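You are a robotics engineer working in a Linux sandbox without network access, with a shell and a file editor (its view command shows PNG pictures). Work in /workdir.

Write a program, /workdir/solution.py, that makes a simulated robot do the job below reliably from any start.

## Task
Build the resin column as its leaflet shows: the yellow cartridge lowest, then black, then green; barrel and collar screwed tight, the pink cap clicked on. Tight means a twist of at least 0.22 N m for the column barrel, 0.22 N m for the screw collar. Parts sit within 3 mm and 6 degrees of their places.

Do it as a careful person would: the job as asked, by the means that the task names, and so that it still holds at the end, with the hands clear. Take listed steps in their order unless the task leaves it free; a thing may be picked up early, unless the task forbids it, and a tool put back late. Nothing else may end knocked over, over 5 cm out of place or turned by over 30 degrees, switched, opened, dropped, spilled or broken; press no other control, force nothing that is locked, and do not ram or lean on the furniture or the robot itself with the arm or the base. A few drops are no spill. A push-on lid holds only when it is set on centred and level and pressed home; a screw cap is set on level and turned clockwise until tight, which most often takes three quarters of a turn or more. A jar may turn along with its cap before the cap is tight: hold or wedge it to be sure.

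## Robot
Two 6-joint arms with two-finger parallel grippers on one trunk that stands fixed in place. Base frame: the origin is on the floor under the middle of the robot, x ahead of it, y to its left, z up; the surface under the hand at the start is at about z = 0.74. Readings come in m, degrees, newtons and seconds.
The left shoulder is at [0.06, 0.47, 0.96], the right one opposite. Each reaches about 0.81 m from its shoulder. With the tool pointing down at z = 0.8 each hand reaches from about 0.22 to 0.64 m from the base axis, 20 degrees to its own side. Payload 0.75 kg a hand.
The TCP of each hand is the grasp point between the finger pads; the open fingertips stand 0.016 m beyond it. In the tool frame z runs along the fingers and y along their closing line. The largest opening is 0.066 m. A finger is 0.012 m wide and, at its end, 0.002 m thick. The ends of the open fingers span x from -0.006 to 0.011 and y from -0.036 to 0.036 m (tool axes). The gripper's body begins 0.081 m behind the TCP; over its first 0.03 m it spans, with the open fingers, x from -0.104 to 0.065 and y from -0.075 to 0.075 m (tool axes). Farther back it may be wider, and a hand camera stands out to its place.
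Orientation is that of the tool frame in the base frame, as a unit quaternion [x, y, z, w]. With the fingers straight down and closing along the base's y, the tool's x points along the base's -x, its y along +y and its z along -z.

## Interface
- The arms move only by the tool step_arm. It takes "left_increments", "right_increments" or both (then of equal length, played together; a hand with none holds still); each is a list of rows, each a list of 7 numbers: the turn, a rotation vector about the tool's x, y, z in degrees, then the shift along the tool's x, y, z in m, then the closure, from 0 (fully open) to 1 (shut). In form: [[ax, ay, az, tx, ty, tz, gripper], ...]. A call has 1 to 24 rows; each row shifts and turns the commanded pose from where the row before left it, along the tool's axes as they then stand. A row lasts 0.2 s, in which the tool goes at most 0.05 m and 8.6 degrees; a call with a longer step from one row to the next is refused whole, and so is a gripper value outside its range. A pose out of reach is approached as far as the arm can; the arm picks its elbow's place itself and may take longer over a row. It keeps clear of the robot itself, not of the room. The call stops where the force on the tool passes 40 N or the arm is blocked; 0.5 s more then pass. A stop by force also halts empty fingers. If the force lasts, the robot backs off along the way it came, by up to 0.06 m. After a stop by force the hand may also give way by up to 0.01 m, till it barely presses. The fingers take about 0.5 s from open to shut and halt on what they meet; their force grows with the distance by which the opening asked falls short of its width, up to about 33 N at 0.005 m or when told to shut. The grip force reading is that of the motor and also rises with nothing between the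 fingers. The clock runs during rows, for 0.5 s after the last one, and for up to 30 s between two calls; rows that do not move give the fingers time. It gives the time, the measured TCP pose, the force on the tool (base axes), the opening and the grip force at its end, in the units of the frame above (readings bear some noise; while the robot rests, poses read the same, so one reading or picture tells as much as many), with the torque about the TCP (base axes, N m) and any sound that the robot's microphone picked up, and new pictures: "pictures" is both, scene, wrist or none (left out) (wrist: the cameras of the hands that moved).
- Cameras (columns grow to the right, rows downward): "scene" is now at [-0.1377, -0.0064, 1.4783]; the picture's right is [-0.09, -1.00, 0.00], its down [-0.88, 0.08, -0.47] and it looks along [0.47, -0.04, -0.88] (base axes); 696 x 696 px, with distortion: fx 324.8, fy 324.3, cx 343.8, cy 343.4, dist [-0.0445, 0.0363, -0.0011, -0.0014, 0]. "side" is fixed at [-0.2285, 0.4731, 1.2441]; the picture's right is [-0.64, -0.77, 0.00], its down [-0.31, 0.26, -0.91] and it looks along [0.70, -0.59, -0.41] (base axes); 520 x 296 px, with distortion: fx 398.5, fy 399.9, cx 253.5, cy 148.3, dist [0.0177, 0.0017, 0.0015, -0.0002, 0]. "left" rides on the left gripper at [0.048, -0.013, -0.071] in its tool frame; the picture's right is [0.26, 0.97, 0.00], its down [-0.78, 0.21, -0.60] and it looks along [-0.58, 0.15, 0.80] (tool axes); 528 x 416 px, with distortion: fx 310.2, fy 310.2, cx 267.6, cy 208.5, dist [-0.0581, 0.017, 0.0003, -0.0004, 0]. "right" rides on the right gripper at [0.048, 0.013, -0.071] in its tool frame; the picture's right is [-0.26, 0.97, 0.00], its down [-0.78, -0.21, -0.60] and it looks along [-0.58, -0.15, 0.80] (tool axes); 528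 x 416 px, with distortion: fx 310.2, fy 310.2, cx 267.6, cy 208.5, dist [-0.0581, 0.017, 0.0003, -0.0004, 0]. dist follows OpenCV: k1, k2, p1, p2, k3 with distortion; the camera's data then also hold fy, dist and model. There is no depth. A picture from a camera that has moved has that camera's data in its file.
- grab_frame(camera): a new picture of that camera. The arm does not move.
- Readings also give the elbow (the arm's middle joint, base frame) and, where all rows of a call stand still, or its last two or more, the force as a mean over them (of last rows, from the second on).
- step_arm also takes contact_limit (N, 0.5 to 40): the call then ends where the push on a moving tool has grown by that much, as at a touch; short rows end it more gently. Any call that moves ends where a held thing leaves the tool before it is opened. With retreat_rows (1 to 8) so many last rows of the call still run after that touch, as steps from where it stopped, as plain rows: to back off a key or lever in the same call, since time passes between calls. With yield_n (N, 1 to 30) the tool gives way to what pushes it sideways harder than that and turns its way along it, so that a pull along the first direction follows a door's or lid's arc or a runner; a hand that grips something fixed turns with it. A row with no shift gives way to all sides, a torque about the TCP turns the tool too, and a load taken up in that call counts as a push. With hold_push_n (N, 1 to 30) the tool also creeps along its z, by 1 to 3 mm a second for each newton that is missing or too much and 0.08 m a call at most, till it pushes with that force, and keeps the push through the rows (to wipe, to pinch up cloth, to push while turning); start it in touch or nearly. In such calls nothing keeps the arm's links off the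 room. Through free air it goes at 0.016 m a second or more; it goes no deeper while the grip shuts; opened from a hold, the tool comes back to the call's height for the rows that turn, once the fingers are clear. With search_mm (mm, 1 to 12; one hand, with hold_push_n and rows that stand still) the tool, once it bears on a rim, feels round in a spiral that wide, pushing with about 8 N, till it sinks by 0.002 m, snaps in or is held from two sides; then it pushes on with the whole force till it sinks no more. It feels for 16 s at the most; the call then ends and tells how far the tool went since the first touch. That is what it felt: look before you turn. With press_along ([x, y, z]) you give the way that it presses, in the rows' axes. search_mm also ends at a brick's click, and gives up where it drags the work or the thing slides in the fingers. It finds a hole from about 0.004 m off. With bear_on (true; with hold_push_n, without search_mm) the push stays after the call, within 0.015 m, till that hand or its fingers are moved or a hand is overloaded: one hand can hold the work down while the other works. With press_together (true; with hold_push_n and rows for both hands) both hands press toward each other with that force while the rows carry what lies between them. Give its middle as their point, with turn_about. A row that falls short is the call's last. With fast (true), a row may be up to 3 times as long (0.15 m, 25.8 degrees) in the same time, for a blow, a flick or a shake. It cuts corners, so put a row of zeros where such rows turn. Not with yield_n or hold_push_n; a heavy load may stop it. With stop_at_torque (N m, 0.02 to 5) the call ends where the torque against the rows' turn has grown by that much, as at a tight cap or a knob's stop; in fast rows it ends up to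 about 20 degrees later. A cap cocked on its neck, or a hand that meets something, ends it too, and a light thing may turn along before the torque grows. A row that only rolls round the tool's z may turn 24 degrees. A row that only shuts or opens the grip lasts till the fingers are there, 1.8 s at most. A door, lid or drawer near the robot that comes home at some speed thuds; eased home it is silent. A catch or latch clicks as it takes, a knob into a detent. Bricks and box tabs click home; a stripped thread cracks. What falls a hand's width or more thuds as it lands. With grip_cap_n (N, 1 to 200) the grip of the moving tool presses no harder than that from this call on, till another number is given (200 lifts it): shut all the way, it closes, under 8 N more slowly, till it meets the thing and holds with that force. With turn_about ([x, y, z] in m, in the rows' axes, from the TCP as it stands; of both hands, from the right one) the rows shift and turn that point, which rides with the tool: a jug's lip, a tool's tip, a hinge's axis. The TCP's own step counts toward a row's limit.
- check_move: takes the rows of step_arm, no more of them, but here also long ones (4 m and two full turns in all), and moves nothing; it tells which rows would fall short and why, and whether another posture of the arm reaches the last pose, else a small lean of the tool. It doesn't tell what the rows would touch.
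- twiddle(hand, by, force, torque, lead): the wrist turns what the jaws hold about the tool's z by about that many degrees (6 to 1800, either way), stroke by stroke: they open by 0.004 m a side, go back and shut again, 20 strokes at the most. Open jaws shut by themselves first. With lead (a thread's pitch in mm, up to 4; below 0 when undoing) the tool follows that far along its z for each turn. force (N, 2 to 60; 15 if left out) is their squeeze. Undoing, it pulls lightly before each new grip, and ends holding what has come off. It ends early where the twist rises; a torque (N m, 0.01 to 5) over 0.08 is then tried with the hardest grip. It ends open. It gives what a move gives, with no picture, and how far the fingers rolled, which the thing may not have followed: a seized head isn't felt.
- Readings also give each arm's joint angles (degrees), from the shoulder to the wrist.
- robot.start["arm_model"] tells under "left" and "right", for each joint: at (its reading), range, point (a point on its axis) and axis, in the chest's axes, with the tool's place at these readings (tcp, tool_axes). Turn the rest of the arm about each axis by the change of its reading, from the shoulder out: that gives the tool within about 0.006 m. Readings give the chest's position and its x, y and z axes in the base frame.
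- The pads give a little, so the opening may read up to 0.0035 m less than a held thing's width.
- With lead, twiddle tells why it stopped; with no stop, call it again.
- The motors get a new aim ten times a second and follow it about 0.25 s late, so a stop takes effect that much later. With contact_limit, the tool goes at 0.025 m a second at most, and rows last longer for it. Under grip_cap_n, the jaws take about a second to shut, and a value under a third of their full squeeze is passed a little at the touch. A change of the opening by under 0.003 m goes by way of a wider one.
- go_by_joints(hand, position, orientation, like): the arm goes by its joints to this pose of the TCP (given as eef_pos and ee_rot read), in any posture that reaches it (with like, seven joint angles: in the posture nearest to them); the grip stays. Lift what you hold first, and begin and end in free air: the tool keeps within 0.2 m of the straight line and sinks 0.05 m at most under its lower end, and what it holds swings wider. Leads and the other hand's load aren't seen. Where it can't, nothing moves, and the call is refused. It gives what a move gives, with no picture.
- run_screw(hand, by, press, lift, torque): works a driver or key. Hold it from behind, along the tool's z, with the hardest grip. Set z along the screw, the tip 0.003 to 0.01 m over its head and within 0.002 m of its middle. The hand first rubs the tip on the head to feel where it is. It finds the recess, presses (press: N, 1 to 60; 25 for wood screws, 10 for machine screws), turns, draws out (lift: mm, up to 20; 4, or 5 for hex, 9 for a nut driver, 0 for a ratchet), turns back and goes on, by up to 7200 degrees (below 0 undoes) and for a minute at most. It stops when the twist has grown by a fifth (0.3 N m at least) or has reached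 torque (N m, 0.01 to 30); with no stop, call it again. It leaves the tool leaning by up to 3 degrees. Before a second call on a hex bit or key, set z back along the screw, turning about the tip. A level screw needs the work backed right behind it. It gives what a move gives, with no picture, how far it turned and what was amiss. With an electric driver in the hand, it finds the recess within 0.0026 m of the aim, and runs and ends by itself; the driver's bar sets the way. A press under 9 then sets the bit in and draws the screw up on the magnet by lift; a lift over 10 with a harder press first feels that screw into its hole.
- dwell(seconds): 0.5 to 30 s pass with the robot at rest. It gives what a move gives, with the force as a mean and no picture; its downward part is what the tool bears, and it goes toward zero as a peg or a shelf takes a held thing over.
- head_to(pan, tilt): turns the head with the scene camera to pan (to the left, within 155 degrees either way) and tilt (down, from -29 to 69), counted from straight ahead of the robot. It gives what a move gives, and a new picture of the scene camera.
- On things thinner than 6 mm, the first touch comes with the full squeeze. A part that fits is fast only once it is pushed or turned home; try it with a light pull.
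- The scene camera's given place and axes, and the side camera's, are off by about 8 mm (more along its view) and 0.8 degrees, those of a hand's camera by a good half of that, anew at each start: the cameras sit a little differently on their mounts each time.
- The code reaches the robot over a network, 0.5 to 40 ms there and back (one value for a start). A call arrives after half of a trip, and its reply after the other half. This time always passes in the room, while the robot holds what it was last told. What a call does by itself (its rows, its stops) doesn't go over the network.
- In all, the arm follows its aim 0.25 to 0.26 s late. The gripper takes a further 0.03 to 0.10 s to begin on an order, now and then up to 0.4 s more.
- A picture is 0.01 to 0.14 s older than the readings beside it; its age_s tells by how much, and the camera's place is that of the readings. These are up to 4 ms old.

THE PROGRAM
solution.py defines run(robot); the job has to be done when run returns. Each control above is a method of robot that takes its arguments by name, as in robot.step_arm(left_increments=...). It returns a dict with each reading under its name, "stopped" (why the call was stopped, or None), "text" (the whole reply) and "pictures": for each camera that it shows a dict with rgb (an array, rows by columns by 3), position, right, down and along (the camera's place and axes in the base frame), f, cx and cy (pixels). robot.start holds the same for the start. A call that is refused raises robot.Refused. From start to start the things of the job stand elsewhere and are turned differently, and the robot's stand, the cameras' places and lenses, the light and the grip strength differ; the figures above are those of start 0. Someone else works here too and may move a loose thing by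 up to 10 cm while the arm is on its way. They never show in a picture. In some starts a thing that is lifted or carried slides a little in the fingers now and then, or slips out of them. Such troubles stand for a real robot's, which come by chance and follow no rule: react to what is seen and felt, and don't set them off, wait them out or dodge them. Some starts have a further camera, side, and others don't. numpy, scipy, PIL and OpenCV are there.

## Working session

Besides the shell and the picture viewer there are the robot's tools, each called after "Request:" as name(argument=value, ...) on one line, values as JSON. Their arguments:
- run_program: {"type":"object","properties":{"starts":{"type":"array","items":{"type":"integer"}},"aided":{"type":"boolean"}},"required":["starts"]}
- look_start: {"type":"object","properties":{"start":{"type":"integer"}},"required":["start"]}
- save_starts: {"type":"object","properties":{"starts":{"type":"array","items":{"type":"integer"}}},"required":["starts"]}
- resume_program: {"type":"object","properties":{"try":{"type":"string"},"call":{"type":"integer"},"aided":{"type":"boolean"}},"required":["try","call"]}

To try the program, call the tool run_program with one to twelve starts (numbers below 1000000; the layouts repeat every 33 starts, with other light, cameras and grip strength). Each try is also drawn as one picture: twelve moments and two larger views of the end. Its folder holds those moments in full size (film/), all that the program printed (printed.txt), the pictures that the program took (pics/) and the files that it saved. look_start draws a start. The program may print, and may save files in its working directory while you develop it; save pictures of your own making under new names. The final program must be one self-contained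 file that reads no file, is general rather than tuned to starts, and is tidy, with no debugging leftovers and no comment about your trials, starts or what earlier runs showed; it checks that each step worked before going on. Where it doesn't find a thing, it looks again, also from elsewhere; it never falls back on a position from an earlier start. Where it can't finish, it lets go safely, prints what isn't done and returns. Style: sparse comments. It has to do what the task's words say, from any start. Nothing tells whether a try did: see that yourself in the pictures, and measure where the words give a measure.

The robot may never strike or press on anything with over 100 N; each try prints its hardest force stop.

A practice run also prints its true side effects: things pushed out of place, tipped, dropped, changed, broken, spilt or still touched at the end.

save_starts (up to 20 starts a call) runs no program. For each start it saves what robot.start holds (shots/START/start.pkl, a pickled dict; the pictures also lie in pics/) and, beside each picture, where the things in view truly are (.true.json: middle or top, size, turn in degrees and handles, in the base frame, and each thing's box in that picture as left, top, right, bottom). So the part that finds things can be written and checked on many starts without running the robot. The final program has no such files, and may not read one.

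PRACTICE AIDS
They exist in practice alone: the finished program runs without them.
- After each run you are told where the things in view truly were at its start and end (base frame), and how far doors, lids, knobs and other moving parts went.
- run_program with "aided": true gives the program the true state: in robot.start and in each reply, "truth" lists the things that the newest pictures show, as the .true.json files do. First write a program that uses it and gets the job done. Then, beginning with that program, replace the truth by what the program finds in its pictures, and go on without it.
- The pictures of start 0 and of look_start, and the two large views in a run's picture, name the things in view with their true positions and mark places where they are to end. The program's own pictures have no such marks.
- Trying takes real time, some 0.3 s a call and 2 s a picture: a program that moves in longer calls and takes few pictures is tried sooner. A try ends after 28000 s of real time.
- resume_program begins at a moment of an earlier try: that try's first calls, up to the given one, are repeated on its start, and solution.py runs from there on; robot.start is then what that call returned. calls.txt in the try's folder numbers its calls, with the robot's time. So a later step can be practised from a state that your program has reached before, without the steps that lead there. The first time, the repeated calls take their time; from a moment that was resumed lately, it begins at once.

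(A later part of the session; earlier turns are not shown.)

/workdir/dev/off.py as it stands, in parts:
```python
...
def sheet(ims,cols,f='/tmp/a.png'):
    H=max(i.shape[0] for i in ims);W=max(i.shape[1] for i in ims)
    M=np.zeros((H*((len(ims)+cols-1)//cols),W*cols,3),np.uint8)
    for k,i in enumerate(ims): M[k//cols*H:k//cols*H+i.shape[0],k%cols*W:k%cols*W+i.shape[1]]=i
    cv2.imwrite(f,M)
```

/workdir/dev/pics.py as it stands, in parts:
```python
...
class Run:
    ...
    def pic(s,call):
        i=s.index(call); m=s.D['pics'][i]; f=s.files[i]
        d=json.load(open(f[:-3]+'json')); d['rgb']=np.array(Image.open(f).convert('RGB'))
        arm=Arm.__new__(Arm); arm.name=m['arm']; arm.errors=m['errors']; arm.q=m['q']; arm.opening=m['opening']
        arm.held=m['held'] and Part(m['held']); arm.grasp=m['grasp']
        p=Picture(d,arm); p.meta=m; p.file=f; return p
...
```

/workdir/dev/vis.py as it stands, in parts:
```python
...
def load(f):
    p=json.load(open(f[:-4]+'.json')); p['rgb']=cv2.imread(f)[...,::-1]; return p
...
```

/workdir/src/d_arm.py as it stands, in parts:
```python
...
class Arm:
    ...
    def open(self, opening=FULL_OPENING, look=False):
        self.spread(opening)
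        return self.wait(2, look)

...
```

```bash
cd /workdir && cat src/f_plan.py
```

```text
# Where each part is pinched: height on the part, its width there, depth behind the fingertips, force.
GRIPS = {
    'large frit': (2.3, 40, .5, 12), 'seal ring': (1.8, 40, .5, 12), 'small frit': (2.3, 32, .5, 12),
    'yellow cartridge': (23, 32, 3.5, 15), 'black cartridge': (23, 32, 3.5, 15), 'green cartridge': (23, 32, 3.5, 15),
    'column barrel': (101, 40, 3.5, 20), 'column head': (25, 13, 3.5, 15),
    'screw collar': (12, 50, 3.5, 20), 'luer cap': (10, 13, 2.5, 15),
}
# Height of each part's underside in the finished column, over the foot's underside.
SEATS = {
    'large frit': 46, 'seal ring': 50, 'column barrel': 53, 'yellow cartridge': 53, 'black cartridge': 83,
    'green cartridge': 113, 'small frit': 143, 'column head': 149, 'screw collar': 146, 'luer cap': 183,
}
# Height of the underside as the part meets what it goes into or over; the barrel's top for the others.
MOUTHS = {'large frit': RIM, 'seal ring': RIM, 'column barrel': RIM, 'screw collar': 162, 'luer cap': 190}
BARREL_TOP, COLUMN_TOP = 159, 199
JOINT_LOW, JOINT_HIGH = np.array([-170, -85, 10, -165, -100, -168]), np.array([170, 77, 150, 165, 118, 168])


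Move = namedtuple('Move', 'cost arm tilt azimuth spot turn sweep')


class Part:
    def __init__(self, name):
        self.name, self.shape, self.seat = name, SHAPES[name], SEATS[name]
        self.height, self.width, self.depth, self.force = GRIPS[name]
        self.mouth = MOUTHS.get(name, BARREL_TOP)
        self.thin = self.shape.height < 6
        self.screwed = name in ('column barrel', 'screw collar')
        self.outer = self.screwed or name == 'column head'
        self.pose = None
        self.fitted = False

    @property
    def centre(self):
        return put(self.pose, [0, 0, self.shape.height / 2])

    @property
    def opening(self):
        return min(self.width + 16, FULL_OPENING)

    def hold(self, azimuth, tilt):
        """The tool's pose in the part's frame."""
        pinch = [3.3 + 3.9 * np.clip(tilt / 20, -1, 1) * self.thin, 0, TIP - self.depth]
        return frame([0, 0, self.height], lean(azimuth, tilt)) @ frame(-np.array(pinch))


@lru_cache
def hand_spheres(opening):
    balls = []
    for side in (-1, 1):
        for d in (1, 5, 11, 20, 32, 46, 62, 80):
            r = .9 + .168 * min(d, 60)
            y = side * (opening / 2 + .097 * d + r)
            balls += [[x, y, TIP - d, r] for x in np.linspace(r - 1.65 - .354 * min(d, 60), 8.18 + .202 * d - r, 3)]
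    balls += [[x, y, -102, 22] for x in (-14, 14) for y in (-56, -28, 0, 28, 56)]
    balls += [[x, y, z, 25] for x in (-50, -80) for y in (-9, 9) for z in (-106, -132)]
    balls += [[48, y, -73, 19] for y in (-13, 13)] + [[0, 0, z, 40] for z in (-140, -170, -200)]
    return np.array(balls, float)


def rim_spheres(shape, T):
    points = np.concatenate([circle(t[1], z, 12)[0] for t in shape.bulk for z in t[2:]])
    return np.c_[put(T, points), np.zeros(len(points))]


class Room:
    """What the hands have to keep clear of."""

    def __init__(self, parts, foot):
        self.parts, self.foot = parts, foot
        self.rails = []

    def on_board(self, points, margin=0):
        local = put(inv(self.foot), points)
        return (abs(local[..., 0] + 30) < 135 + margin) & (abs(local[..., 1]) < 270 + margin)

    def floor(self, points, margin=0):
        return self.foot[2, 3] - 8 * ~self.on_board(points, margin)

    def posts(self, ignore=()):
        """Upright cylinders round everything: x, y, radius, top."""
        x, y, z = self.foot[:3, 3]
        posts = [[*put(self.foot, [a, b, 0])[:2], 30, z + PLATE_TOP] for a in (-33, 0, 33) for b in (-33, 0, 33)]
        posts += [[x, y, 25, z + RIM], [*put(self.foot, [-35, 0, 0])[:2], 12, z + 36]]
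        for part in self.parts:
            if part.pose is not None and part not in ignore:
                points = rim_spheres(part.shape, part.pose)
                reach = np.hypot(*(points[:, :2] - part.centre[:2]).T).max()
                posts.append([*part.centre[:2], reach, points[:, 2].max()])
        return np.array(posts)

    def clearance(self, arm, T, balls, posts, wary=True):
        """Gaps from the hand at T to the posts, to the table and to where the leaflet may stand."""
        q = arm.joints(T)
        elbow = SHOULDER[arm.name] + UPPER * (rot([0, 0, q[0]]) @ rot([0, q[1], 0]))[:, 2]
        forearm = np.linspace(T[:3, 3] - HAND * T[:3, 2], elbow, 8)
        points = np.r_[put(T, balls[:, :3]), forearm]
        radii = np.r_[balls[:, 3], np.full(8, 36)]
        aside = np.linalg.norm(points[:, None, :2] - posts[:, :2], axis=2) - posts[:, 2]
        above = points[:, 2:] - posts[:, 3]
        gaps = np.where((aside > 0) & (above > 0), np.hypot(aside, above), np.maximum(aside, above))
        cloth = 45 * (abs(points[:, 1] - self.foot[1, 3]) > 285)
        unseen = max([part.shape.height for part in self.parts if part.pose is None and wary] + [0])
        unseen = unseen * (np.linalg.norm(points[:, :2] - self.foot[:2, 3], axis=1) + radii > 65)
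        table = points[:, 2] - self.floor(points, 2) - np.maximum(cloth, unseen)
        leaflet = self.foot[0, 3] + 125 + .4 * (points[:, 2] - self.foot[2, 3]) - points[:, 0]
        return [(gap - radii).min() for gap in (gaps.min(1), table, leaflet)]

    def cost(self, arm, T, opening, posts, lifts=(0, 25)):
        """How awkward it is to work at T; infinite where it cannot be done."""
        raised = [frame(lift * UP) @ T for lift in lifts]
        far = max(stretch(arm.name, A) for A in raised)
        q = arm.joints(T)
        if far > MAX_STRETCH or (q < JOINT_LOW).any() or (q > JOINT_HIGH).any() or abs(q[4]) < 12:
            return np.inf
        balls = hand_spheres(opening)
        things, table, leaflet = np.min([self.clearance(arm, A, balls, posts, False) for A in raised], 0)
        if things < 3 or table < .3:
            return np.inf
        return (max(0, far - 570) + 2 * max(0, 15 - things) + 1.5 * max(0, -leaflet) + max(0, 35 - abs(q[4]))
                + .1 * abs(q[5]) + .1 * abs(q[3]))

    def route(self, arm, B, opening=FULL_OPENING, ignore=()):
        """Waypoints to B: up, across at the lowest height that is clear, and down."""
        A, balls = arm.pose, hand_spheres(opening)
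        if arm.held:
            balls = np.r_[balls, rim_spheres(arm.held.shape, arm.grasp)]
        posts = self.posts([arm.held, *ignore])
        for z in np.arange(max(A[2, 3], B[2, 3]), 1150, 15):
            ends = [arm.within(frame((z - T[2, 3]) * UP) @ T) for T in (A, B)]
            n = int(np.linalg.norm(unstep(inv(A) @ B) * [1, 1, 1, 2, 2, 2]) / 15) + 2
            path = [arm.within(blend(*ends, s)) for s in np.linspace(0, 1, n)]
            gaps = np.array([self.clearance(arm, T, balls, posts)[:2] for T in path])
            if (gaps.min(0) >= np.minimum(12, gaps[[0, -1]].min(0) - .5)).all() and gaps.min() > 2:
                break
        return [T for T, end in zip(ends, (A, B)) if abs(T[2, 3] - end[2, 3]) > 1] + [B]



class Planner:
    """Chooses the arm and the grasp, and a spot to set a part down where it can't be fitted in one go."""

    def __init__(self, arms, room):
        self.arms, self.room = arms, room

    def grasp(self, arm, part, pose, tilt, posts):
        """The cheapest azimuth for holding the part at this pose: (cost, azimuth)."""
        options = [(np.inf, 0)]
        for azimuth in range(-180, 180, 15):
            T = pose @ part.hold(azimuth, tilt)
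            if T[2, 2] < -.5 and abs(T[2, 1]) < .4:
                options.append((self.room.cost(arm, T, part.opening, posts) + 60 * abs(T[2, 1]), azimuth))
        return min(options)

    def fitting(self, arm, part, tilt, posts):
        """The cheapest way to bring the part to the column: (cost, azimuth, degrees to turn from there)."""
        turns = bearing(arm.name, self.room.foot[:3, 3]) + np.arange(60, -61, -10)
        mouth = self.room.foot @ upright(part.mouth)
        costs = [self.room.cost(arm, mouth @ part.hold(turn, tilt), part.opening, posts, (5, 15)) for turn in turns]
        steps = range(4, 12) if part.screwed else [0]
        return min((max(costs[i:i + n + 1]) + (400 / n if n else 0) + .3 * tilt + 2 * max(0, tilt - 30), turns[i], 10 * n)
                   for n in steps for i in range(len(turns) - n))

    def direct(self, part, pose, posts, endings):
        moves = []
        for (arm, tilt), (cost, turn, sweep) in endings.items():
            if cost < np.inf:
                more, azimuth = self.grasp(arm, part, pose, tilt, posts)
                moves.append(Move(cost + more, arm, tilt, azimuth, None, turn, sweep))
        return min(moves, key=lambda move: move.cost, default=Move(np.inf, *[None] * 6))

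    def spots(self, posts):
        """A few free places on the board, the handiest first."""
        grid = put(self.room.foot, [[x, y, 0] for x in range(-135, 70, 15) for y in range(-225, 226, 15)])
        taken = np.r_[posts[:, :3], np.reshape(self.room.rails, (-1, 3))]
        free = (np.linalg.norm(grid[:, None, :2] - taken[:, :2], axis=2) - taken[:, 2]).min(1)
        far = np.max([np.linalg.norm(grid - shoulder, axis=1) for shoulder in SHOULDER.values()], 0)
        chosen = []
        for i in np.argsort(far - 5 * np.minimum(free, 55)):
            if free[i] > 32 and len(chosen) < 4 and all(np.linalg.norm(grid[i] - spot) > 50 for spot in chosen):
                chosen.append(grid[i])
        return chosen

    def relays(self, part, posts, endings, lying):
        tilts = [side * t for side in (1, -1) for t in (range(45, 140, 15) if lying else range(10, 56, 5))]
        picks = {(arm, t): self.grasp(arm, part, part.pose, t, posts) for arm in self.arms for t in tilts}
        for spot in self.spots(posts):
            for yaw in range(0, 360, 45) if lying else [0]:
                pose = frame(spot)
                if lying:
                    pose = frame(spot + part.shape.radius * UP, rot([0, 0, yaw]) @ rot([0, 90, 0]))
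                    pose = pose @ upright(-part.shape.height / 2)
                    onward = min(self.grasp(arm, part, pose, t, posts)[0] for arm in self.arms for t in (-45, 45))
                else:
                    onward = self.direct(part, pose, posts, endings).cost
                for (arm, tilt), (cost, azimuth) in picks.items():
                    if cost + onward < np.inf:
                        more, turn = self.grasp(arm, part, pose, tilt, posts)
                        yield Move(cost + more + onward + 45, arm, tilt, azimuth, pose, turn, 0)

    def plan(self, part, tall=False):
        """The next move for the part; with tall, as if the whole column stood already."""
        posts = self.room.posts([part])
        endings = {(arm, t): self.fitting(arm, part, t, posts) for arm in self.arms for t in range(10, 46, 5)}
        if tall:
            posts = np.r_[posts, [[*self.room.foot[:2, 3], 25, self.room.foot[2, 3] + part.mouth]]]
        best = self.direct(part, part.pose, posts, endings)
        for lying in (False, True):
            if best.cost > (1e6 if lying else 90):
                best = min([best, *self.relays(part, posts, endings, lying)], key=lambda move: move.cost)
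        return best
```

```bash
cd /workdir && cat src/h_job.py
```

```text
class Setback(Exception):
    pass


class Job:
    def __init__(self, robot):
        self.robot = robot
        self.arms = [Arm(robot, name) for name in SHOULDER]
        self.parts = [Part(name) for name in SEATS]
        self.room = Room(self.parts, None)
        self.planner = Planner(self.arms, self.room)
        self.active = None

    def park(self, arm):
        side = np.sign(SHOULDER[arm.name][1])
        T = frame([330, side * 400, 1030], lean(-15 * side, 10))
        arm.go(*([T] if self.room.foot is None else self.room.route(arm, T)), speed=220)

    def use(self, arm):
        if self.active not in (None, arm):
            self.park(self.active)
        self.active = arm

    def view(self, arm, target, distance, swing=0, tilt=0, roll=0):
        """A hand camera's picture of the target, from as near to the asked side as the arm gets."""
        self.use(arm)
        posts, balls = self.room.posts(), hand_spheres(FULL_OPENING)
        for farther, more in sorted(product(range(0, 300, 10), range(0, 60, 5)), key=lambda c: c[0] + 4 * c[1]):
            R = lean(bearing(arm.name, target) + swing, min(tilt + more, 35)) @ rot([0, 0, roll])
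            C = frame(R=R) @ arm.mount
            T = frame(target - C[:3, :3] @ [0, -.2, 1] * (distance + farther) - C[:3, 3], R)
            if stretch(arm.name, T) < 588 and min(self.room.clearance(arm, T, balls, posts)[:2]) > 20:
                break
        return arm.go(*self.room.route(arm, arm.within(T)), speed=200, look=True)

    def calibrate(self, arm):
        self.use(arm)
        side = np.sign(SHOULDER[arm.name][1])
        picture = arm.go(frame([560, side * 330, 1130], lean(-10 * side, 55)), speed=220, look=True)
        self.calibration.add(picture, picture.fingers, 30)
        picture = arm.open(36, look=True)
        self.calibration.add(picture, picture.fingers, 30)
        arm.closure, seen = 0., 0
        for distance, swing, tilt, roll in ((230, 0, 0, 0), (150, 0, 5, 0), (150, 40, 20, 0), (150, 0, 15, 70),
                                            (150, 0, 30, 0), (150, -40, 20, 0), (150, 0, 15, -70)):
            picture = self.view(arm, put(self.room.foot, [0, 0, 45]), distance, swing, tilt, roll)
            ok = self.calibration.add(picture, FOOT, 50 if seen < 3 else 15)
            seen += ok
            log('calib', ok, arm.errors)
            self.room.foot = self.calibration.foot
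        return seen

    def column(self, count=3):
        """The outside of the column so far, or of its topmost parts."""
        layers = [(FOOT, 0)] + [(part.shape, part.seat) for part in self.parts if part.fitted and part.outer]
        return (Foot if len(layers) <= count else Shape).stack(layers[-count:])

    def refine(self, part, views):
        picture, camera = views[-1]
        prior = part.pose
        if len(views) == 1:
            C = picture.shift(part.shape, inv(camera) @ part.pose, 25)
            ray = put(camera @ C, [0, 0, part.shape.height / 2]) - camera[:3, 3]
            prior = frame(camera[:3, 3] + ray * (part.centre[2] - camera[2, 3]) / ray[2] - part.centre) @ part.pose
        new, agree = fit(part.shape, views, prior, [3, 3, .7, .3, .3, .01], (6, 3, 2))
        log('seen', part.name, new[:3, 3], new[:3, 3] - part.pose[:3, 3], agree, truth(part.name))
        part.pose = new

    def pick(self, part, move):
        arm, hold, views = move.arm, part.hold(move.azimuth, move.tilt), []
        self.use(arm)
        for lift in (45, 18):
            T = arm.within(frame(lift * UP) @ part.pose @ hold)
            picture = arm.go(*([T] if views else self.room.route(arm, T)), speed=100 if views else 200, look=True)
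            views.append((picture, picture.pose))
            self.refine(part, views)
            arm.spread(part.opening)
        T = part.pose @ hold
        arm.go(frame(3 * UP) @ T, T, speed=40)
        c = STATE['calls']
        arm.settle([0, 0, TIP], put(T, [0, 0, TIP]), 1.2, .5 if part.thin else 1.2)
        log('at part', STATE['calls'] - c, unstep(inv(T) @ arm.pose))
        arm.shut(part.force)
        arm.held, arm.grasp = part, inv(arm.pose) @ part.pose @ upright(0, move.azimuth)
        arm.grasp[1, 3] = 0
        self.check_hold(arm)
        self.gauge(arm, arm.go(arm.within(frame(25 * UP) @ arm.pose), speed=60, look=True))

    def check_hold(self, arm):
        if abs(arm.opening - arm.held.width + 1) > 3.5:
            raise Setback('the %s is not in the fingers' % arm.held.name)

    def gauge(self, arm, picture):
        """Measures how the held part sits in the fingers."""
        self.check_hold(arm)
        new, agree = fit(arm.held.shape, [(picture, arm.mount)], arm.grasp, [1, 1, .7, 1, 1, .01], (6, 3, 2))
        log('in hand', unstep(inv(arm.grasp) @ new), agree, arm.opening, truth(arm.held.name))
        arm.grasp = new

    def goal(self, arm, z, turn=0):
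        """The tool's pose that has the held part's underside z over the foot's, on the column's axis."""
        return self.axis @ upright(z, turn) @ inv(arm.grasp)

    def offset(self, arm):
        T = inv(self.axis) @ arm.pose @ arm.grasp
        return np.r_[T[:3, 3], np.degrees(T[:2, 2])]

    def align(self, arm, heights, turn):
        """Brings the held part over the column, measuring both with the same camera."""
        base = self.axis = self.room.foot @ upright(0, turn)
        shape, views = self.column(1 if arm.held.name != 'luer cap' else 2), []
        for z in heights:
            T = self.goal(arm, z)
            picture = arm.go(*([T] if views else self.room.route(arm, T)), speed=40 if views else 140, look=True)
            self.gauge(arm, picture)
            views.append((picture, picture.pose))
            found, agreement = fit(shape, views, self.axis @ upright(0, -turn), [1.5, 1.5, .3, .05, .05, .3], (5, 3, 2),
                                   prior=self.room.foot)
            self.axis = found @ upright(0, turn)
            log('target', unstep(inv(self.room.foot) @ found), agreement)
            if agreement < .35:
                raise Setback('the column is not where it was')

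    def hover(self, arm, z, level):
        arm.go(self.goal(arm, z), speed=25)
        c = STATE['calls']
        ok = arm.settle(arm.grasp[:3, 3], put(self.axis, [0, 0, z]), level, .8)
        log('hover', z, ok, STATE['calls'] - c, self.offset(arm))

    def enter(self, arm, mouth):
        """Sets the held part on the mouth and stirs it there, pressing lightly, till it sinks in."""
        for attempt in range(4):
            self.hover(arm, mouth + 1.5, .6)
            for radius, push in ((0, 3), (1, 3), (2, 4)):
                ring = circle(radius, 0, 10)[0] if radius else []
                poses = [frame(d) @ self.goal(arm, mouth - 1.5) for d in [np.zeros(3), *ring, np.zeros(3)]]
                arm.follow(poses, push=push, look=True)
                log('stir', radius, self.offset(arm), arm.reply[arm.name + '_force'], truth(arm.held.name))
                if self.offset(arm)[2] < mouth - 2.5:
                    return
            self.gauge(arm, arm.go(self.goal(arm, mouth + 4), speed=25, look=True))
        raise Setback('the %s does not go in' % arm.held.name)

    def sink(self, arm, z):
        """Lowers the held part along the column's axis, as far as z or as it goes."""
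        while True:
            aim = max(z, self.offset(arm)[2] - 5)
            arm.go(self.goal(arm, aim), speed=15, look=True)
            log('sink', aim, self.offset(arm), arm.reply[arm.name + '_force'], truth(arm.held.name))
            if aim == z or self.offset(arm)[2] > aim + 2.5:
                return self.offset(arm)[2]

    def release(self, arm, pose):
        part, arm.held = arm.held, None
        part.pose = pose
        arm.open(part.opening, look=True)
        log('released', truth(part.name))
        picture = arm.go(arm.within(frame(35 * UP) @ arm.pose), speed=70, look=True)
        arm.closure = 0.
        log('after', truth(part.name), truth('column foot'))
        return picture

    def twist(self, arm):
        return arm.reply[arm.name + '_wrist_torque'][2]

    def note(self, arm, tag, *more):
        name = arm.held.name
        log(tag, *more, self.offset(arm), arm.reply[arm.name + '_wrist_torque'], arm.reply[arm.name + '_force'], arm.opening,
            truth(name), TRUTH[name]['yaw'], TRUTH['column foot']['yaw'])

    def screw(self, arm, move):
        """Turns the held part home in strokes, gripping so lightly that the fingers slip before the foot turns."""
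        part, total = arm.held, 0
        for stroke in range(1100 // move.sweep):
            z = max(part.seat, part.seat + 4 - total / 180)
            if stroke:
                arm.spread(part.width + 12)
                back = [self.axis @ upright(z, -a) @ part.hold(0, move.tilt) for a in np.r_[[done] * 2, done:0:-10, 0]]
                arm.follow(back)
                arm.settle([0, 0, TIP], put(back[-1], [0, 0, TIP]), 2, 2)
            arm.shut(450 / part.width)
            arm.grasp = inv(arm.pose) @ self.axis @ upright(z) if stroke else arm.grasp
            for done in np.linspace(0, move.sweep, move.sweep // 45 + 2)[1:]:
                start = done - move.sweep / (move.sweep // 45 + 1)
                arm.follow([self.goal(arm, z - a / 180, -a) for a in np.linspace(start, done, 9)[1:]], push=3, look=True)
                total += done - start
                B = inv(self.axis) @ arm.pose @ arm.grasp
                self.note(arm, 'stroke', total, done + np.degrees(np.arctan2(B[1, 0], B[0, 0])))
                if self.twist(arm) > .14 and self.tighten(arm):
                    return
        raise Setback('the %s does not get tight' % part.name)

    def tighten(self, arm):
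        """Grips hard and twists with a set torque, pressing down so that the foot stays."""
        arm.shut(30)
        first = arm.pose
        for twist in (.25, .35, .4, .4):
            q = arm.q.copy()
            lead = arm.strain(q, [0, 0, TIP], 8, twist)
            arm.play([q + lead / 2] + [q + lead] * 2)
            arm.wait(3, look=True)
            turned = -unstep(inv(self.axis) @ arm.pose @ inv(first) @ self.axis)[5]
            self.note(arm, 'twist', twist, turned)
            torque = self.twist(arm)
            if turned > 15:
                break
        arm.play([arm.q] * 2)
        tight = torque > .3
        if not tight:
            arm.shut(450 / arm.held.width)
        return tight

    def click(self, arm):
        arm.shut(30)
        for push in (4, 8, 12, 17, 22, 28):
            q = arm.q.copy()
            arm.play([q + arm.strain(q, [0, 0, TIP], push + 4)] * 2)
            text = arm.reply['text']
            arm.wait(2, look=True)
            log('push', push, self.offset(arm), arm.reply[arm.name + '_force'], truth(arm.held.name))
            if 'click' in text + arm.reply['text']:
                break
        arm.play([arm.q] * 2)

    def assemble(self, part, move):
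        arm = move.arm
        if part.name == 'screw collar':
            self.align(arm, (200, 180), move.turn)
            self.enter(arm, 167)
        else:
            self.align(arm, (part.mouth + 14, part.mouth + 4), move.turn)
        if part.thin:
            self.hover(arm, part.mouth + .8, .35)
        elif part.name == 'column barrel':
            self.hover(arm, part.mouth + 1, .7)
            self.screw(arm, move)
        else:
            self.enter(arm, part.mouth)
            self.sink(arm, max(part.seat + 3 * part.screwed, part.mouth - 15))
            if part.screwed:
                self.screw(arm, move)
            elif part.name == 'luer cap':
                self.click(arm)
        picture = self.release(arm, self.room.foot @ upright(part.seat))
        part.fitted = True
        if part.screwed:
            picture = self.view(arm, put(self.room.foot, [0, 0, 120]), 190, tilt=25)
            C = picture.shift(self.column(2), inv(picture.pose) @ self.room.foot, 30)
            found, agreement = fit(self.column(2), [(picture, picture.pose)], picture.pose @ C, [5, 5, .3, .05, .05, 3], prior=self.room.foot)
            log('column', unstep(inv(self.room.foot) @ found), agreement)
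            self.room.foot = found

    def set_down(self, part, move):
        arm = move.arm
        self.axis = move.spot @ upright(0, move.turn)
        T = self.goal(arm, 0)
        self.gauge(arm, arm.go(*self.room.route(arm, frame(12 * UP) @ T), speed=140, look=True))
        arm.go(frame(.5 * UP) @ self.goal(arm, 0), speed=20)
        self.release(arm, move.spot)

    def install(self, part):
        for attempt in range(4):
            move = self.planner.plan(part)
            log('plan', part.name, move.arm and move.arm.name, move._replace(arm=None, spot=move.spot is not None))
            self.pick(part, move)
            if move.spot is None:
                return self.assemble(part, move)
            self.set_down(part, move)
```

```bash
cd /workdir && cat dev/dbg.py dev/x3.py dev/x4.py dev/off.py dev/pics.py dev/plantest.py; ls runs shots | head -120
```

```text
import pickle, time
np.set_printoptions(precision=2, suppress=True, linewidth=200)
LOGF = open('log.txt', 'w')
DATA = dict(pics=[], moves=[])
TRUTH = {}
STATE = dict(calls=0, clock=0.)
TN = {'yellow cartridge': 'resin cartridge', 'black cartridge': 'carbon cartridge', 'green cartridge': 'guard cartridge'}


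def log(*a):
    print('[%d %.0f]' % (STATE['calls'], STATE['clock']), *[round(float(x), 2) if isinstance(x, (float, np.floating)) else x for x in a], file=LOGF, flush=True)


def truth(name):
    t = TRUTH.get(TN.get(name, name))
    return t and 'T%s t%s z%s @%d' % ([round(v * 1000) for v in t['centre']], t['tilt'], [round(v * 1000) for v in t['foot_top_z']], t['call'])


class Spy:
    def __init__(self, robot):
        self.robot, self.Refused = robot, robot.Refused
        self.start = robot.start
        self.see(robot.start)

    def see(self, r):
        STATE['clock'] = r.get('clock', STATE['clock'])
        for t in r.get('truth') or []:
            TRUTH[t['name']] = dict(t, call=STATE['calls'])
        extra = [l for l in r.get('text', '').split('\n') if not l.startswith(('clock', 'left', 'right', 'chest', 'head pan'))]
        if r.get('stopped') or (extra and STATE['calls']):
            if r.get('stopped') or any('icture' not in l and l for l in extra):
                log('   REPLY', r.get('stopped'), ' | '.join(l for l in extra if 'icture' not in l)[:300])

    def __getattr__(self, name):
        def call(**kw):
            r = getattr(self.robot, name)(**kw)
            STATE['calls'] += 1
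            self.see(r)
            return r
        return call


_init = Picture.__init__
def _picture(self, data, arm=None):
    _init(self, data, arm)
    self.call = STATE['calls']
    if arm:
        DATA['pics'].append(dict(call=self.call, arm=arm.name, q=self.q, opening=arm.opening, errors=arm.errors.copy(),
                                 held=arm.held and arm.held.name, grasp=None if arm.held is None else arm.grasp.copy()))
Picture.__init__ = _picture
_follow = Arm.follow
def _logged(self, poses, *a, **kw):
    q0 = self.q.copy(); q1 = self.joints(poses[-1]); q2 = self.joints(poses[-2]) if len(poses) > 1 else q0
    r = _follow(self, poses, *a, **kw)
    DATA['moves'].append((STATE['calls'], self.name, q0, q2, q1, self.q.copy(), self.held and self.held.name))
    return r
Arm.follow = _logged


def dump(**kw):
    pickle.dump(dict(DATA, **kw), open('data.pkl', 'wb'))


def true_pose(p):
    t = TRUTH[TN.get(p.name, p.name)]
    c = np.array(t['centre']) * 1000
    R = rot([0, 0, 180]) @ rot([0, t['tilt'], 0]) if t['tilt'] < 80 else rot([0, 0, t['yaw']]) @ rot([0, 90, 0])
    return levelled(frame(c, R if t['tilt'] > 5 else np.eye(3)) @ upright(-p.shape.height / 2))


def begin(job):
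    for a in job.arms[::-1]:
        a.anchor(); job.park(a)
    job.robot.grab_frame(camera='scene')
    c = TRUTH['column foot']['centre']
    old = job.room.foot = frame([c[0] * 1000, c[1] * 1000, 748])
    job.calibration = Calibration(job.arms, old)
    for p in job.parts: p.pose = true_pose(p)
    for arm in job.arms[::-1]:
        job.calibrate(arm)
        side = np.sign(SHOULDER[arm.name][1])
        for x, y in ((-60, 20), (-60, 160)):
            job.view(arm, put(job.room.foot, [x, side * y, 0]), 300, tilt=-15); log('survey')
    for p in job.parts: p.pose = job.room.foot @ inv(old) @ p.pose
    job.room.rails = [[*p.pose[:2, 3], 25] for p in job.parts if p.thin]
    log('foot', job.room.foot[:3, 3])


def run(robot):
    robot = Spy(robot); job = Job(robot)
    try:
        begin(job)
        for part in job.parts:
            job.install(part)
            if np.linalg.norm(np.array(TRUTH[TN.get(part.name, part.name)]['centre'][:2]) - TRUTH['column foot']['centre'][:2]) > .02: break
        job.park(job.active)
    except Exception as e:
        import traceback; log(traceback.format_exc()); print(repr(e)[:200])
    finally:
        dump(foot=job.room.foot)


def run(robot):
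    robot = Spy(robot); job = Job(robot)
    try:
        for a in job.arms[::-1]:
            a.anchor(); job.park(a)
        job.robot.grab_frame(camera='scene')
        c = TRUTH['column foot']['centre']
        old = job.room.foot = frame([c[0] * 1000, c[1] * 1000, 748])
        job.calibration = Calibration(job.arms, old)
        for arm in job.arms[::-1]:
            job.calibrate(arm)
            side = np.sign(SHOULDER[arm.name][1])
            for x, y in ((-40, 40), (0, 170), (-150, 150)):
                job.view(arm, put(job.room.foot, [x, side * y, 0]), 300, tilt=-15); log('survey')
        DATA['foot'] = job.room.foot; DATA['errors'] = [a.errors for a in job.arms]; DATA['truth'] = dict(TRUTH)
        to = job.room.foot @ inv(old)
        for p in job.parts:
            t = TRUTH[TN.get(p.name, p.name)]
            p.pose = to @ frame(np.array(t['centre']) * 1000 - [0, 0, p.shape.height / 2 - 6 * (t['tilt'] > 5)])
        for p in job.parts:
            if TRUTH[TN.get(p.name, p.name)]['tilt'] > 5:
                arm = job.arms[int(p.centre[1] < -40)]
                for swing, tilt in ((-50, 0), (0, -25), (50, 0)):
                    job.view(arm, p.centre, 140, swing, tilt); log('close', p.name)
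    except Exception as e:
        import traceback; log(traceback.format_exc()); print(repr(e)[:200])
    finally:
        dump()
import pickle,glob,json,sys,time
for _f in sorted(glob.glob('/workdir/src/[a-y]_*.py')): exec(compile(open(_f).read(),_f,'exec'))
np.set_printoptions(precision=2,suppress=True,linewidth=200)
class Fake:
    def __init__(s,start): s.start=start
def overlay(pic,items,sc=2,im=None):
    if im is None: im=cv2.resize(pic.rgb[...,::-1].astype(np.uint8),None,fx=sc,fy=sc,interpolation=cv2.INTER_CUBIC)
    for shape,C in items:
        for u in pic.trace(shape,C)[1]: cv2.circle(im,tuple(np.round(((u+.5)*sc-.5)*16).astype(int)),14,(255,0,255),-1,cv2.LINE_AA,4)
    return im
def sheet(ims,cols,f='/tmp/a.png'):
    H=max(i.shape[0] for i in ims);W=max(i.shape[1] for i in ims)
    M=np.zeros((H*((len(ims)+cols-1)//cols),W*cols,3),np.uint8)
    for k,i in enumerate(ims): M[k//cols*H:k//cols*H+i.shape[0],k%cols*W:k%cols*W+i.shape[1]]=i
    cv2.imwrite(f,M)
exec(open('/workdir/dev/off.py').read())
from PIL import Image
class Run:
    def __init__(s, name):
        s.name=name; s.D=pickle.load(open(f'/workdir/runs/{name}/data.pkl','rb'))
        s.files=[f for f in sorted(glob.glob(f'/workdir/runs/{name}/pics/*.png'),key=lambda f:(int(f.split('/')[-1].split('_')[0]),f)) if '/000_' not in f and 'scene' not in f and 'side' not in f]
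        s.log=open(f'/workdir/runs/{name}/log.txt').read().split('\n')
    def index(s,call): return next(i for i,p in enumerate(s.D['pics']) if p['call']>=call)
    def find(s,text,n=0): return int([l for l in s.log if text in l][n][1:].split()[0])
    def pic(s,call):
        i=s.index(call); m=s.D['pics'][i]; f=s.files[i]
        d=json.load(open(f[:-3]+'json')); d['rgb']=np.array(Image.open(f).convert('RGB'))
        arm=Arm.__new__(Arm); arm.name=m['arm']; arm.errors=m['errors']; arm.q=m['q']; arm.opening=m['opening']
        arm.held=m['held'] and Part(m['held']); arm.grasp=m['grasp']
        p=Picture(d,arm); p.meta=m; p.file=f; return p
def crop(p,c,half,size=400,im=None,sc=1):
    im=p.rgb[...,::-1].astype(np.uint8) if im is None else im
    M=np.array([[1,0,0],[0,1,0.]])*size/(2*half*sc); M[:,2]=size/2-(np.array(c)+.5)*size/(2*half)
    return cv2.warpAffine(im,M,(size,size),flags=cv2.INTER_CUBIC)
exec(open('/workdir/dev/off.py').read())
TN = {'yellow cartridge': 'resin cartridge', 'black cartridge': 'carbon cartridge', 'green cartridge': 'guard cartridge'}
def load_truth(s):
    T={}
    for f in glob.glob(f'/workdir/shots/{s}/pics/*.true.json'):
        d=json.load(open(f))
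        for t in (d if isinstance(d,list) else d.get('things',d)): T[t['name']]=t
    return T
if __name__=='__main__':
  for s in map(int,sys.argv[1:]):
    T=load_truth(s); st=pickle.load(open(f'/workdir/shots/{s}/start.pkl','rb'))
    arms=[Arm(Fake(st),n) for n in SHOULDER]; parts=[Part(n) for n in SEATS]
    c=np.array(T['column foot']['centre'])*1000; room=Room(parts,frame([c[0],c[1],748])); pl=Planner(arms,room)
    for p in parts:
        t=T[TN.get(p.name,p.name)]; c=np.array(t['centre'])*1000
        R=rot([0,0,180])@rot([0,t['tilt'],0]) if t['tilt']<80 else rot([0,0,t['yaw']])@rot([0,90,0])
        p.pose=levelled(frame(c,R)@upright(-p.shape.height/2))
    out=[]; t0=time.time()
    for p in parts:
        for k in range(4):
            m=pl.plan(p)
            if m.cost==np.inf: out.append(p.name[:3]+':NONE'); break
            out.append('%s:%s%d/%.0f%s'%(p.name.split()[-1 if 'col' in p.name[:3] else 0][:3],m.arm.name[0],m.tilt,m.cost,'' if m.spot is None else '>>')+('s%d'%m.sweep if m.sweep else ''))
            if m.spot is None: break
            p.pose=m.spot
        p.pose=room.foot@upright(p.seat)
    print(s,' '.join(out),'%.0fs'%(time.time()-t0),flush=True)
runs:
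003_start0
004_start28
005_start2
006_start2
007_start2
007_start35
008_start12
008_start30
008_start42
008_start9
009_start2
009_start35
009_start68
010_start35
010_start68
011_start2
011_start9
012_start9
013_start9
014_start2
014_start9
015_start2
015_start9
016_start9
017_start9
018_start2
019_start2
019_start3
019_start5
019_start9
020_start33
020_start35
020_start41
020_start48
021_start11
021_start12
021_start13
021_start17
021_start20
021_start22
021_start23
021_start25
021_start28
021_start30
021_start4
021_start7

shots:
0
1
10
11
12
13
14
15
16
17
18
19
2
20
21
22
23
24
25
26
27
28
29
3
30
31
32
4
5
6
7
8
9
```

```bash
cd /workdir && ls runs/021_start4 runs/021_start4/pics | head -80; cat runs/021_start4/log.txt; cat > /tmp/v.py <<'E'
exec(open('/workdir/dev/pics.py').read())
r=Run(sys.argv[1])
ims=[]
for l in r.log:
    if 'survey' in l:
        p=r.pic(int(l[1:].split()[0])); ims.append(p.rgb[...,::-1].astype(np.uint8))
sheet(ims,3)
E
python /tmp/v.py 021_start4
```

```text
runs/021_start4:
calls.txt
data.pkl
film
film.png
log.txt
pics
printed.txt
solution.py

runs/021_start4/pics:
000_left.json
000_left.png
000_right.json
000_right.png
000_scene.json
000_scene.png
000_side.json
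000_side.png
006_scene.json
006_scene.png
007_right.json
007_right.png
008_right.json
008_right.png
009_right.json
009_right.png
011_right.json
011_right.png
012_right.json
012_right.png
016_right.json
016_right.png
017_right.json
017_right.png
019_right.json
019_right.png
020_right.json
020_right.png
022_right.json
022_right.png
023_right.json
023_right.png
025_right.json
025_right.png
028_left.json
028_left.png
029_left.json
029_left.png
030_left.json
030_left.png
032_left.json
032_left.png
033_left.json
033_left.png
037_left.json
037_left.png
038_left.json
038_left.png
040_left.json
040_left.png
043_left.json
043_left.png
044_left.json
044_left.png
046_left.json
046_left.png
047_left.json
047_left.png
050_right.json
050_right.png
051_right.json
051_right.png
053_right.json
053_right.png
058_left.json
058_left.png
060_left.json
060_left.png
061_left.json
[5 6]    REPLY None taken
[8 15] calib True [ 0.31 -0.22 -0.29 -1.66 -0.8  -0.29 -1.08  0.49  6.39 -0.26 -0.43  0.11]
[9 17] calib True [ 0.2  -0.13 -0.23 -1.68 -0.99 -1.48 -1.08  0.49  6.39 -0.27 -0.42  0.11]
[10 20] calib True [ 0.25 -0.2   0.36 -1.96 -1.44 -1.09 -1.42  0.68  6.31 -0.14 -0.19  0.13]
[12 27] calib True [ 0.28 -0.02  0.38 -2.   -1.53 -0.99 -1.27  0.62  6.28 -0.16 -0.31  0.11]
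[13 31] calib True [ 0.25 -0.32  0.61 -1.85 -1.45 -1.27 -1.15  0.62  6.26 -0.13 -0.38  0.1 ]
[14 34] calib True [ 0.24 -0.28  0.64 -1.85 -1.5  -1.34 -1.12  0.63  6.24 -0.12 -0.41  0.09]
[15 40] calib True [ 0.25 -0.21  0.66 -1.86 -1.53 -1.24 -1.17  0.62  6.23 -0.13 -0.38  0.09]
[16 44] survey
[17 46] survey
[18 49] survey
[22 61] calib True [ 1.69  0.02  0.26 -3.22  0.73  1.47 -3.14  2.09  7.55 -0.11  0.34 -0.5 ]
[23 63] calib True [ 1.85  0.02  0.28 -3.47  0.76  1.95 -3.13  2.09  7.55 -0.11  0.34 -0.5 ]
[24 66] calib True [ 1.85  0.02  0.14 -3.53  1.16  1.92 -3.21  1.99  7.59 -0.19  0.39 -0.5 ]
[26 72] calib True [ 1.85  0.12 -0.15 -3.56  1.38  1.74 -3.24  2.02  7.57 -0.13  0.45 -0.47]
[27 77] calib True [ 1.78 -0.27  0.46 -3.47  1.18  1.46 -3.16  2.05  7.52 -0.1   0.4  -0.48]
[28 80] calib True [ 1.78 -0.27  0.46 -3.47  1.19  1.42 -3.11  2.06  7.5  -0.09  0.38 -0.48]
[30 86] calib True [ 1.77 -0.27  0.45 -3.47  1.2   1.38 -3.12  2.08  7.49 -0.07  0.38 -0.48]
[31 91] survey
[32 93] survey
[33 96] survey
[35 103] close yellow cartridge
[36 107] close yellow cartridge
[37 110] close yellow cartridge
[41 123] close black cartridge
[42 127] close black cartridge
[43 130] close black cartridge
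```

View /tmp/a.png

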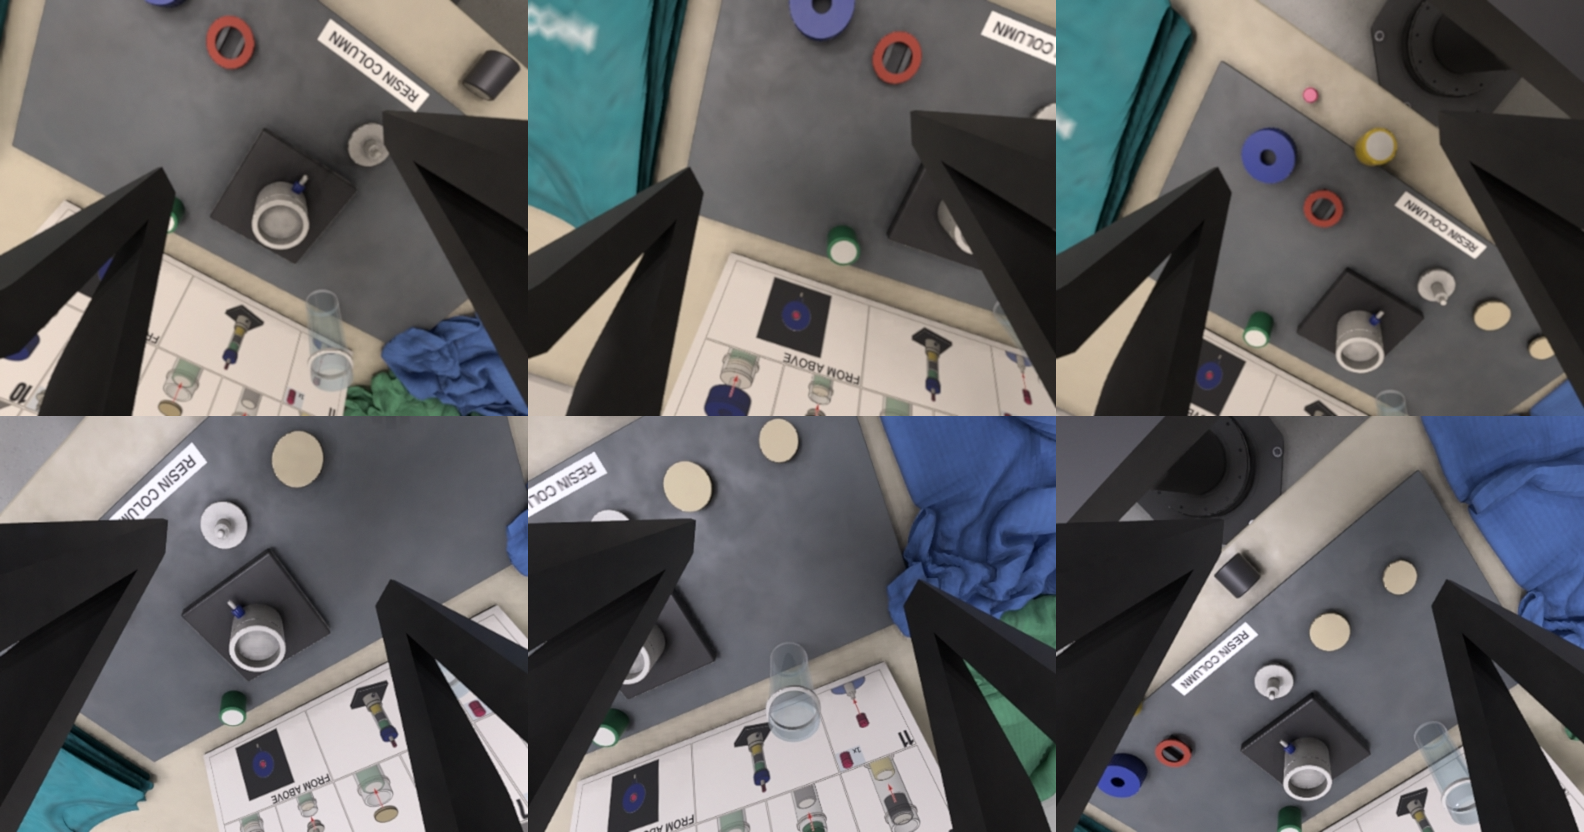

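```bash
cd /workdir && cat > /tmp/v.py <<'E'
exec(open('/workdir/dev/pics.py').read())
ims=[]
for s in (4,7,11,13,20,28):
    im=cv2.imread(f'runs/021_start{s}/pics/006_scene.png')
    ims.append(cv2.resize(im[120:520,130:560],None,fx=1.3,fy=1.3,interpolation=cv2.INTER_CUBIC))
sheet(ims,3)
E
python /tmp/v.py; cat runs/021_start4/pics/006_scene.json; python - <<'E'
import pickle
D=pickle.load(open('/workdir/runs/021_start4/data.pkl','rb'))
for k,v in D['truth'].items(): print(v)
E
```

```text
{"position": [-0.1358, 0.0025, 1.48], "right": [0.0348, -0.9994, 0.0], "down": [-0.8692, -0.0303, -0.4935], "along": [0.4932, 0.0172, -0.8698], "f": 319.5, "cx": 343.8, "cy": 343.4, "fy": 319.0, "dist": [-0.0445, 0.0363, -0.0011, -0.0014, 0], "model": "radial", "age_s": 0.047}{'name': 'large frit', 'centre': [0.37, 0.085, 0.76], 'size': [0.04, 0.04, 0.004], 'yaw': -90.0, 'tilt': 0, 'foot_top_z': [0.758, 0.762], 'call': 33}
{'name': 'seal ring', 'centre': [0.37, -0.145, 0.76], 'size': [0.04, 0.04, 0.003], 'yaw': -90.0, 'tilt': 0, 'foot_top_z': [0.758, 0.761], 'call': 33}
{'name': 'resin cartridge', 'centre': [0.292, -0.139, 0.759], 'size': [0.032, 0.032, 0.03], 'yaw': -163.0, 'tilt': 21, 'foot_top_z': [0.738, 0.78], 'call': 33}
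{'name': 'carbon cartridge', 'centre': [0.272, 0.054, 0.756], 'size': [0.032, 0.032, 0.03], 'yaw': 91.0, 'tilt': 90, 'foot_top_z': [0.734, 0.778], 'call': 33}
{'name': 'guard cartridge', 'centre': [0.546, -0.124, 0.763], 'size': [0.032, 0.032, 0.03], 'yaw': -118.0, 'tilt': 0, 'foot_top_z': [0.748, 0.778], 'call': 33}
{'name': 'small frit', 'centre': [0.37, 0.169, 0.761], 'size': [0.032, 0.032, 0.004], 'yaw': -90.0, 'tilt': 0, 'foot_top_z': [0.759, 0.763], 'call': 33}
{'name': 'column head', 'centre': [0.375, 0.006, 0.769], 'size': [0.04, 0.04, 0.042], 'yaw': 91.0, 'tilt': 0, 'foot_top_z': [0.748, 0.79], 'call': 33}
{'name': 'column barrel', 'centre': [0.562, 0.091, 0.801], 'size': [0.046, 0.046, 0.106], 'yaw': 90.0, 'tilt': 0, 'foot_top_z': [0.748, 0.855], 'call': 33}
{'name': 'screw collar', 'centre': [0.353, -0.217, 0.758], 'size': [0.051, 0.051, 0.02], 'yaw': 52.0, 'tilt': 0, 'foot_top_z': [0.748, 0.768], 'call': 33}
{'name': 'luer cap', 'centre': [0.286, -0.214, 0.748], 'size': [0.013, 0.013, 0.016], 'yaw': 25.0, 'tilt': 0, 'foot_top_z': [0.74, 0.756], 'call': 33}
{'name': 'folded scrub top', 'centre': [0.476, -0.469, 0.749], 'size': [0.286, 0.372, 0.02], 'yaw': -91.0, 'tilt': 0, 'foot_top_z': [0.736, 0.762], 'call': 33}
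{'name': 'column foot', 'centre': [0.47, -0.03, 0.777], 'size': [0.11, 0.11, 0.058], 'yaw': -90.0, 'tilt': 0, 'foot_top_z': [0.748, 0.806], 'call': 33}
{'name': 'column kit board', 'centre': [0.44, -0.03, 0.749], 'size': [0.54, 0.27, 0.018], 'yaw': -90.0, 'tilt': 0, 'foot_top_z': [0.74, 0.759], 'call': 33}
{'name': 'resin column leaflet', 'centre': [0.708, -0.025, 0.873], 'size': [0.42, 0.193, 0.265], 'yaw': -91.0, 'tilt': 0, 'foot_top_z': [0.74, 1.005], 'call': 32}
{'name': 'blue scrub top', 'centre': [0.47, 0.435, 0.758], 'corners': [[0.25, 0.275, 0.766], [0.591, 0.216, 0.749], [0.587, 0.658, 0.748], [0.503, 0.721, 0.75]], 'top_z': 0.818, 'call': 33}
{'name': 'green scrub top', 'centre': [0.717, 0.454, 0.757], 'corners': [[0.602, 0.72, 0.747], [0.604, 0.25, 0.766], [0.939, 0.262, 0.742], [0.875, 0.638, 0.742]], 'top_z': 0.81, 'call': 21}
```

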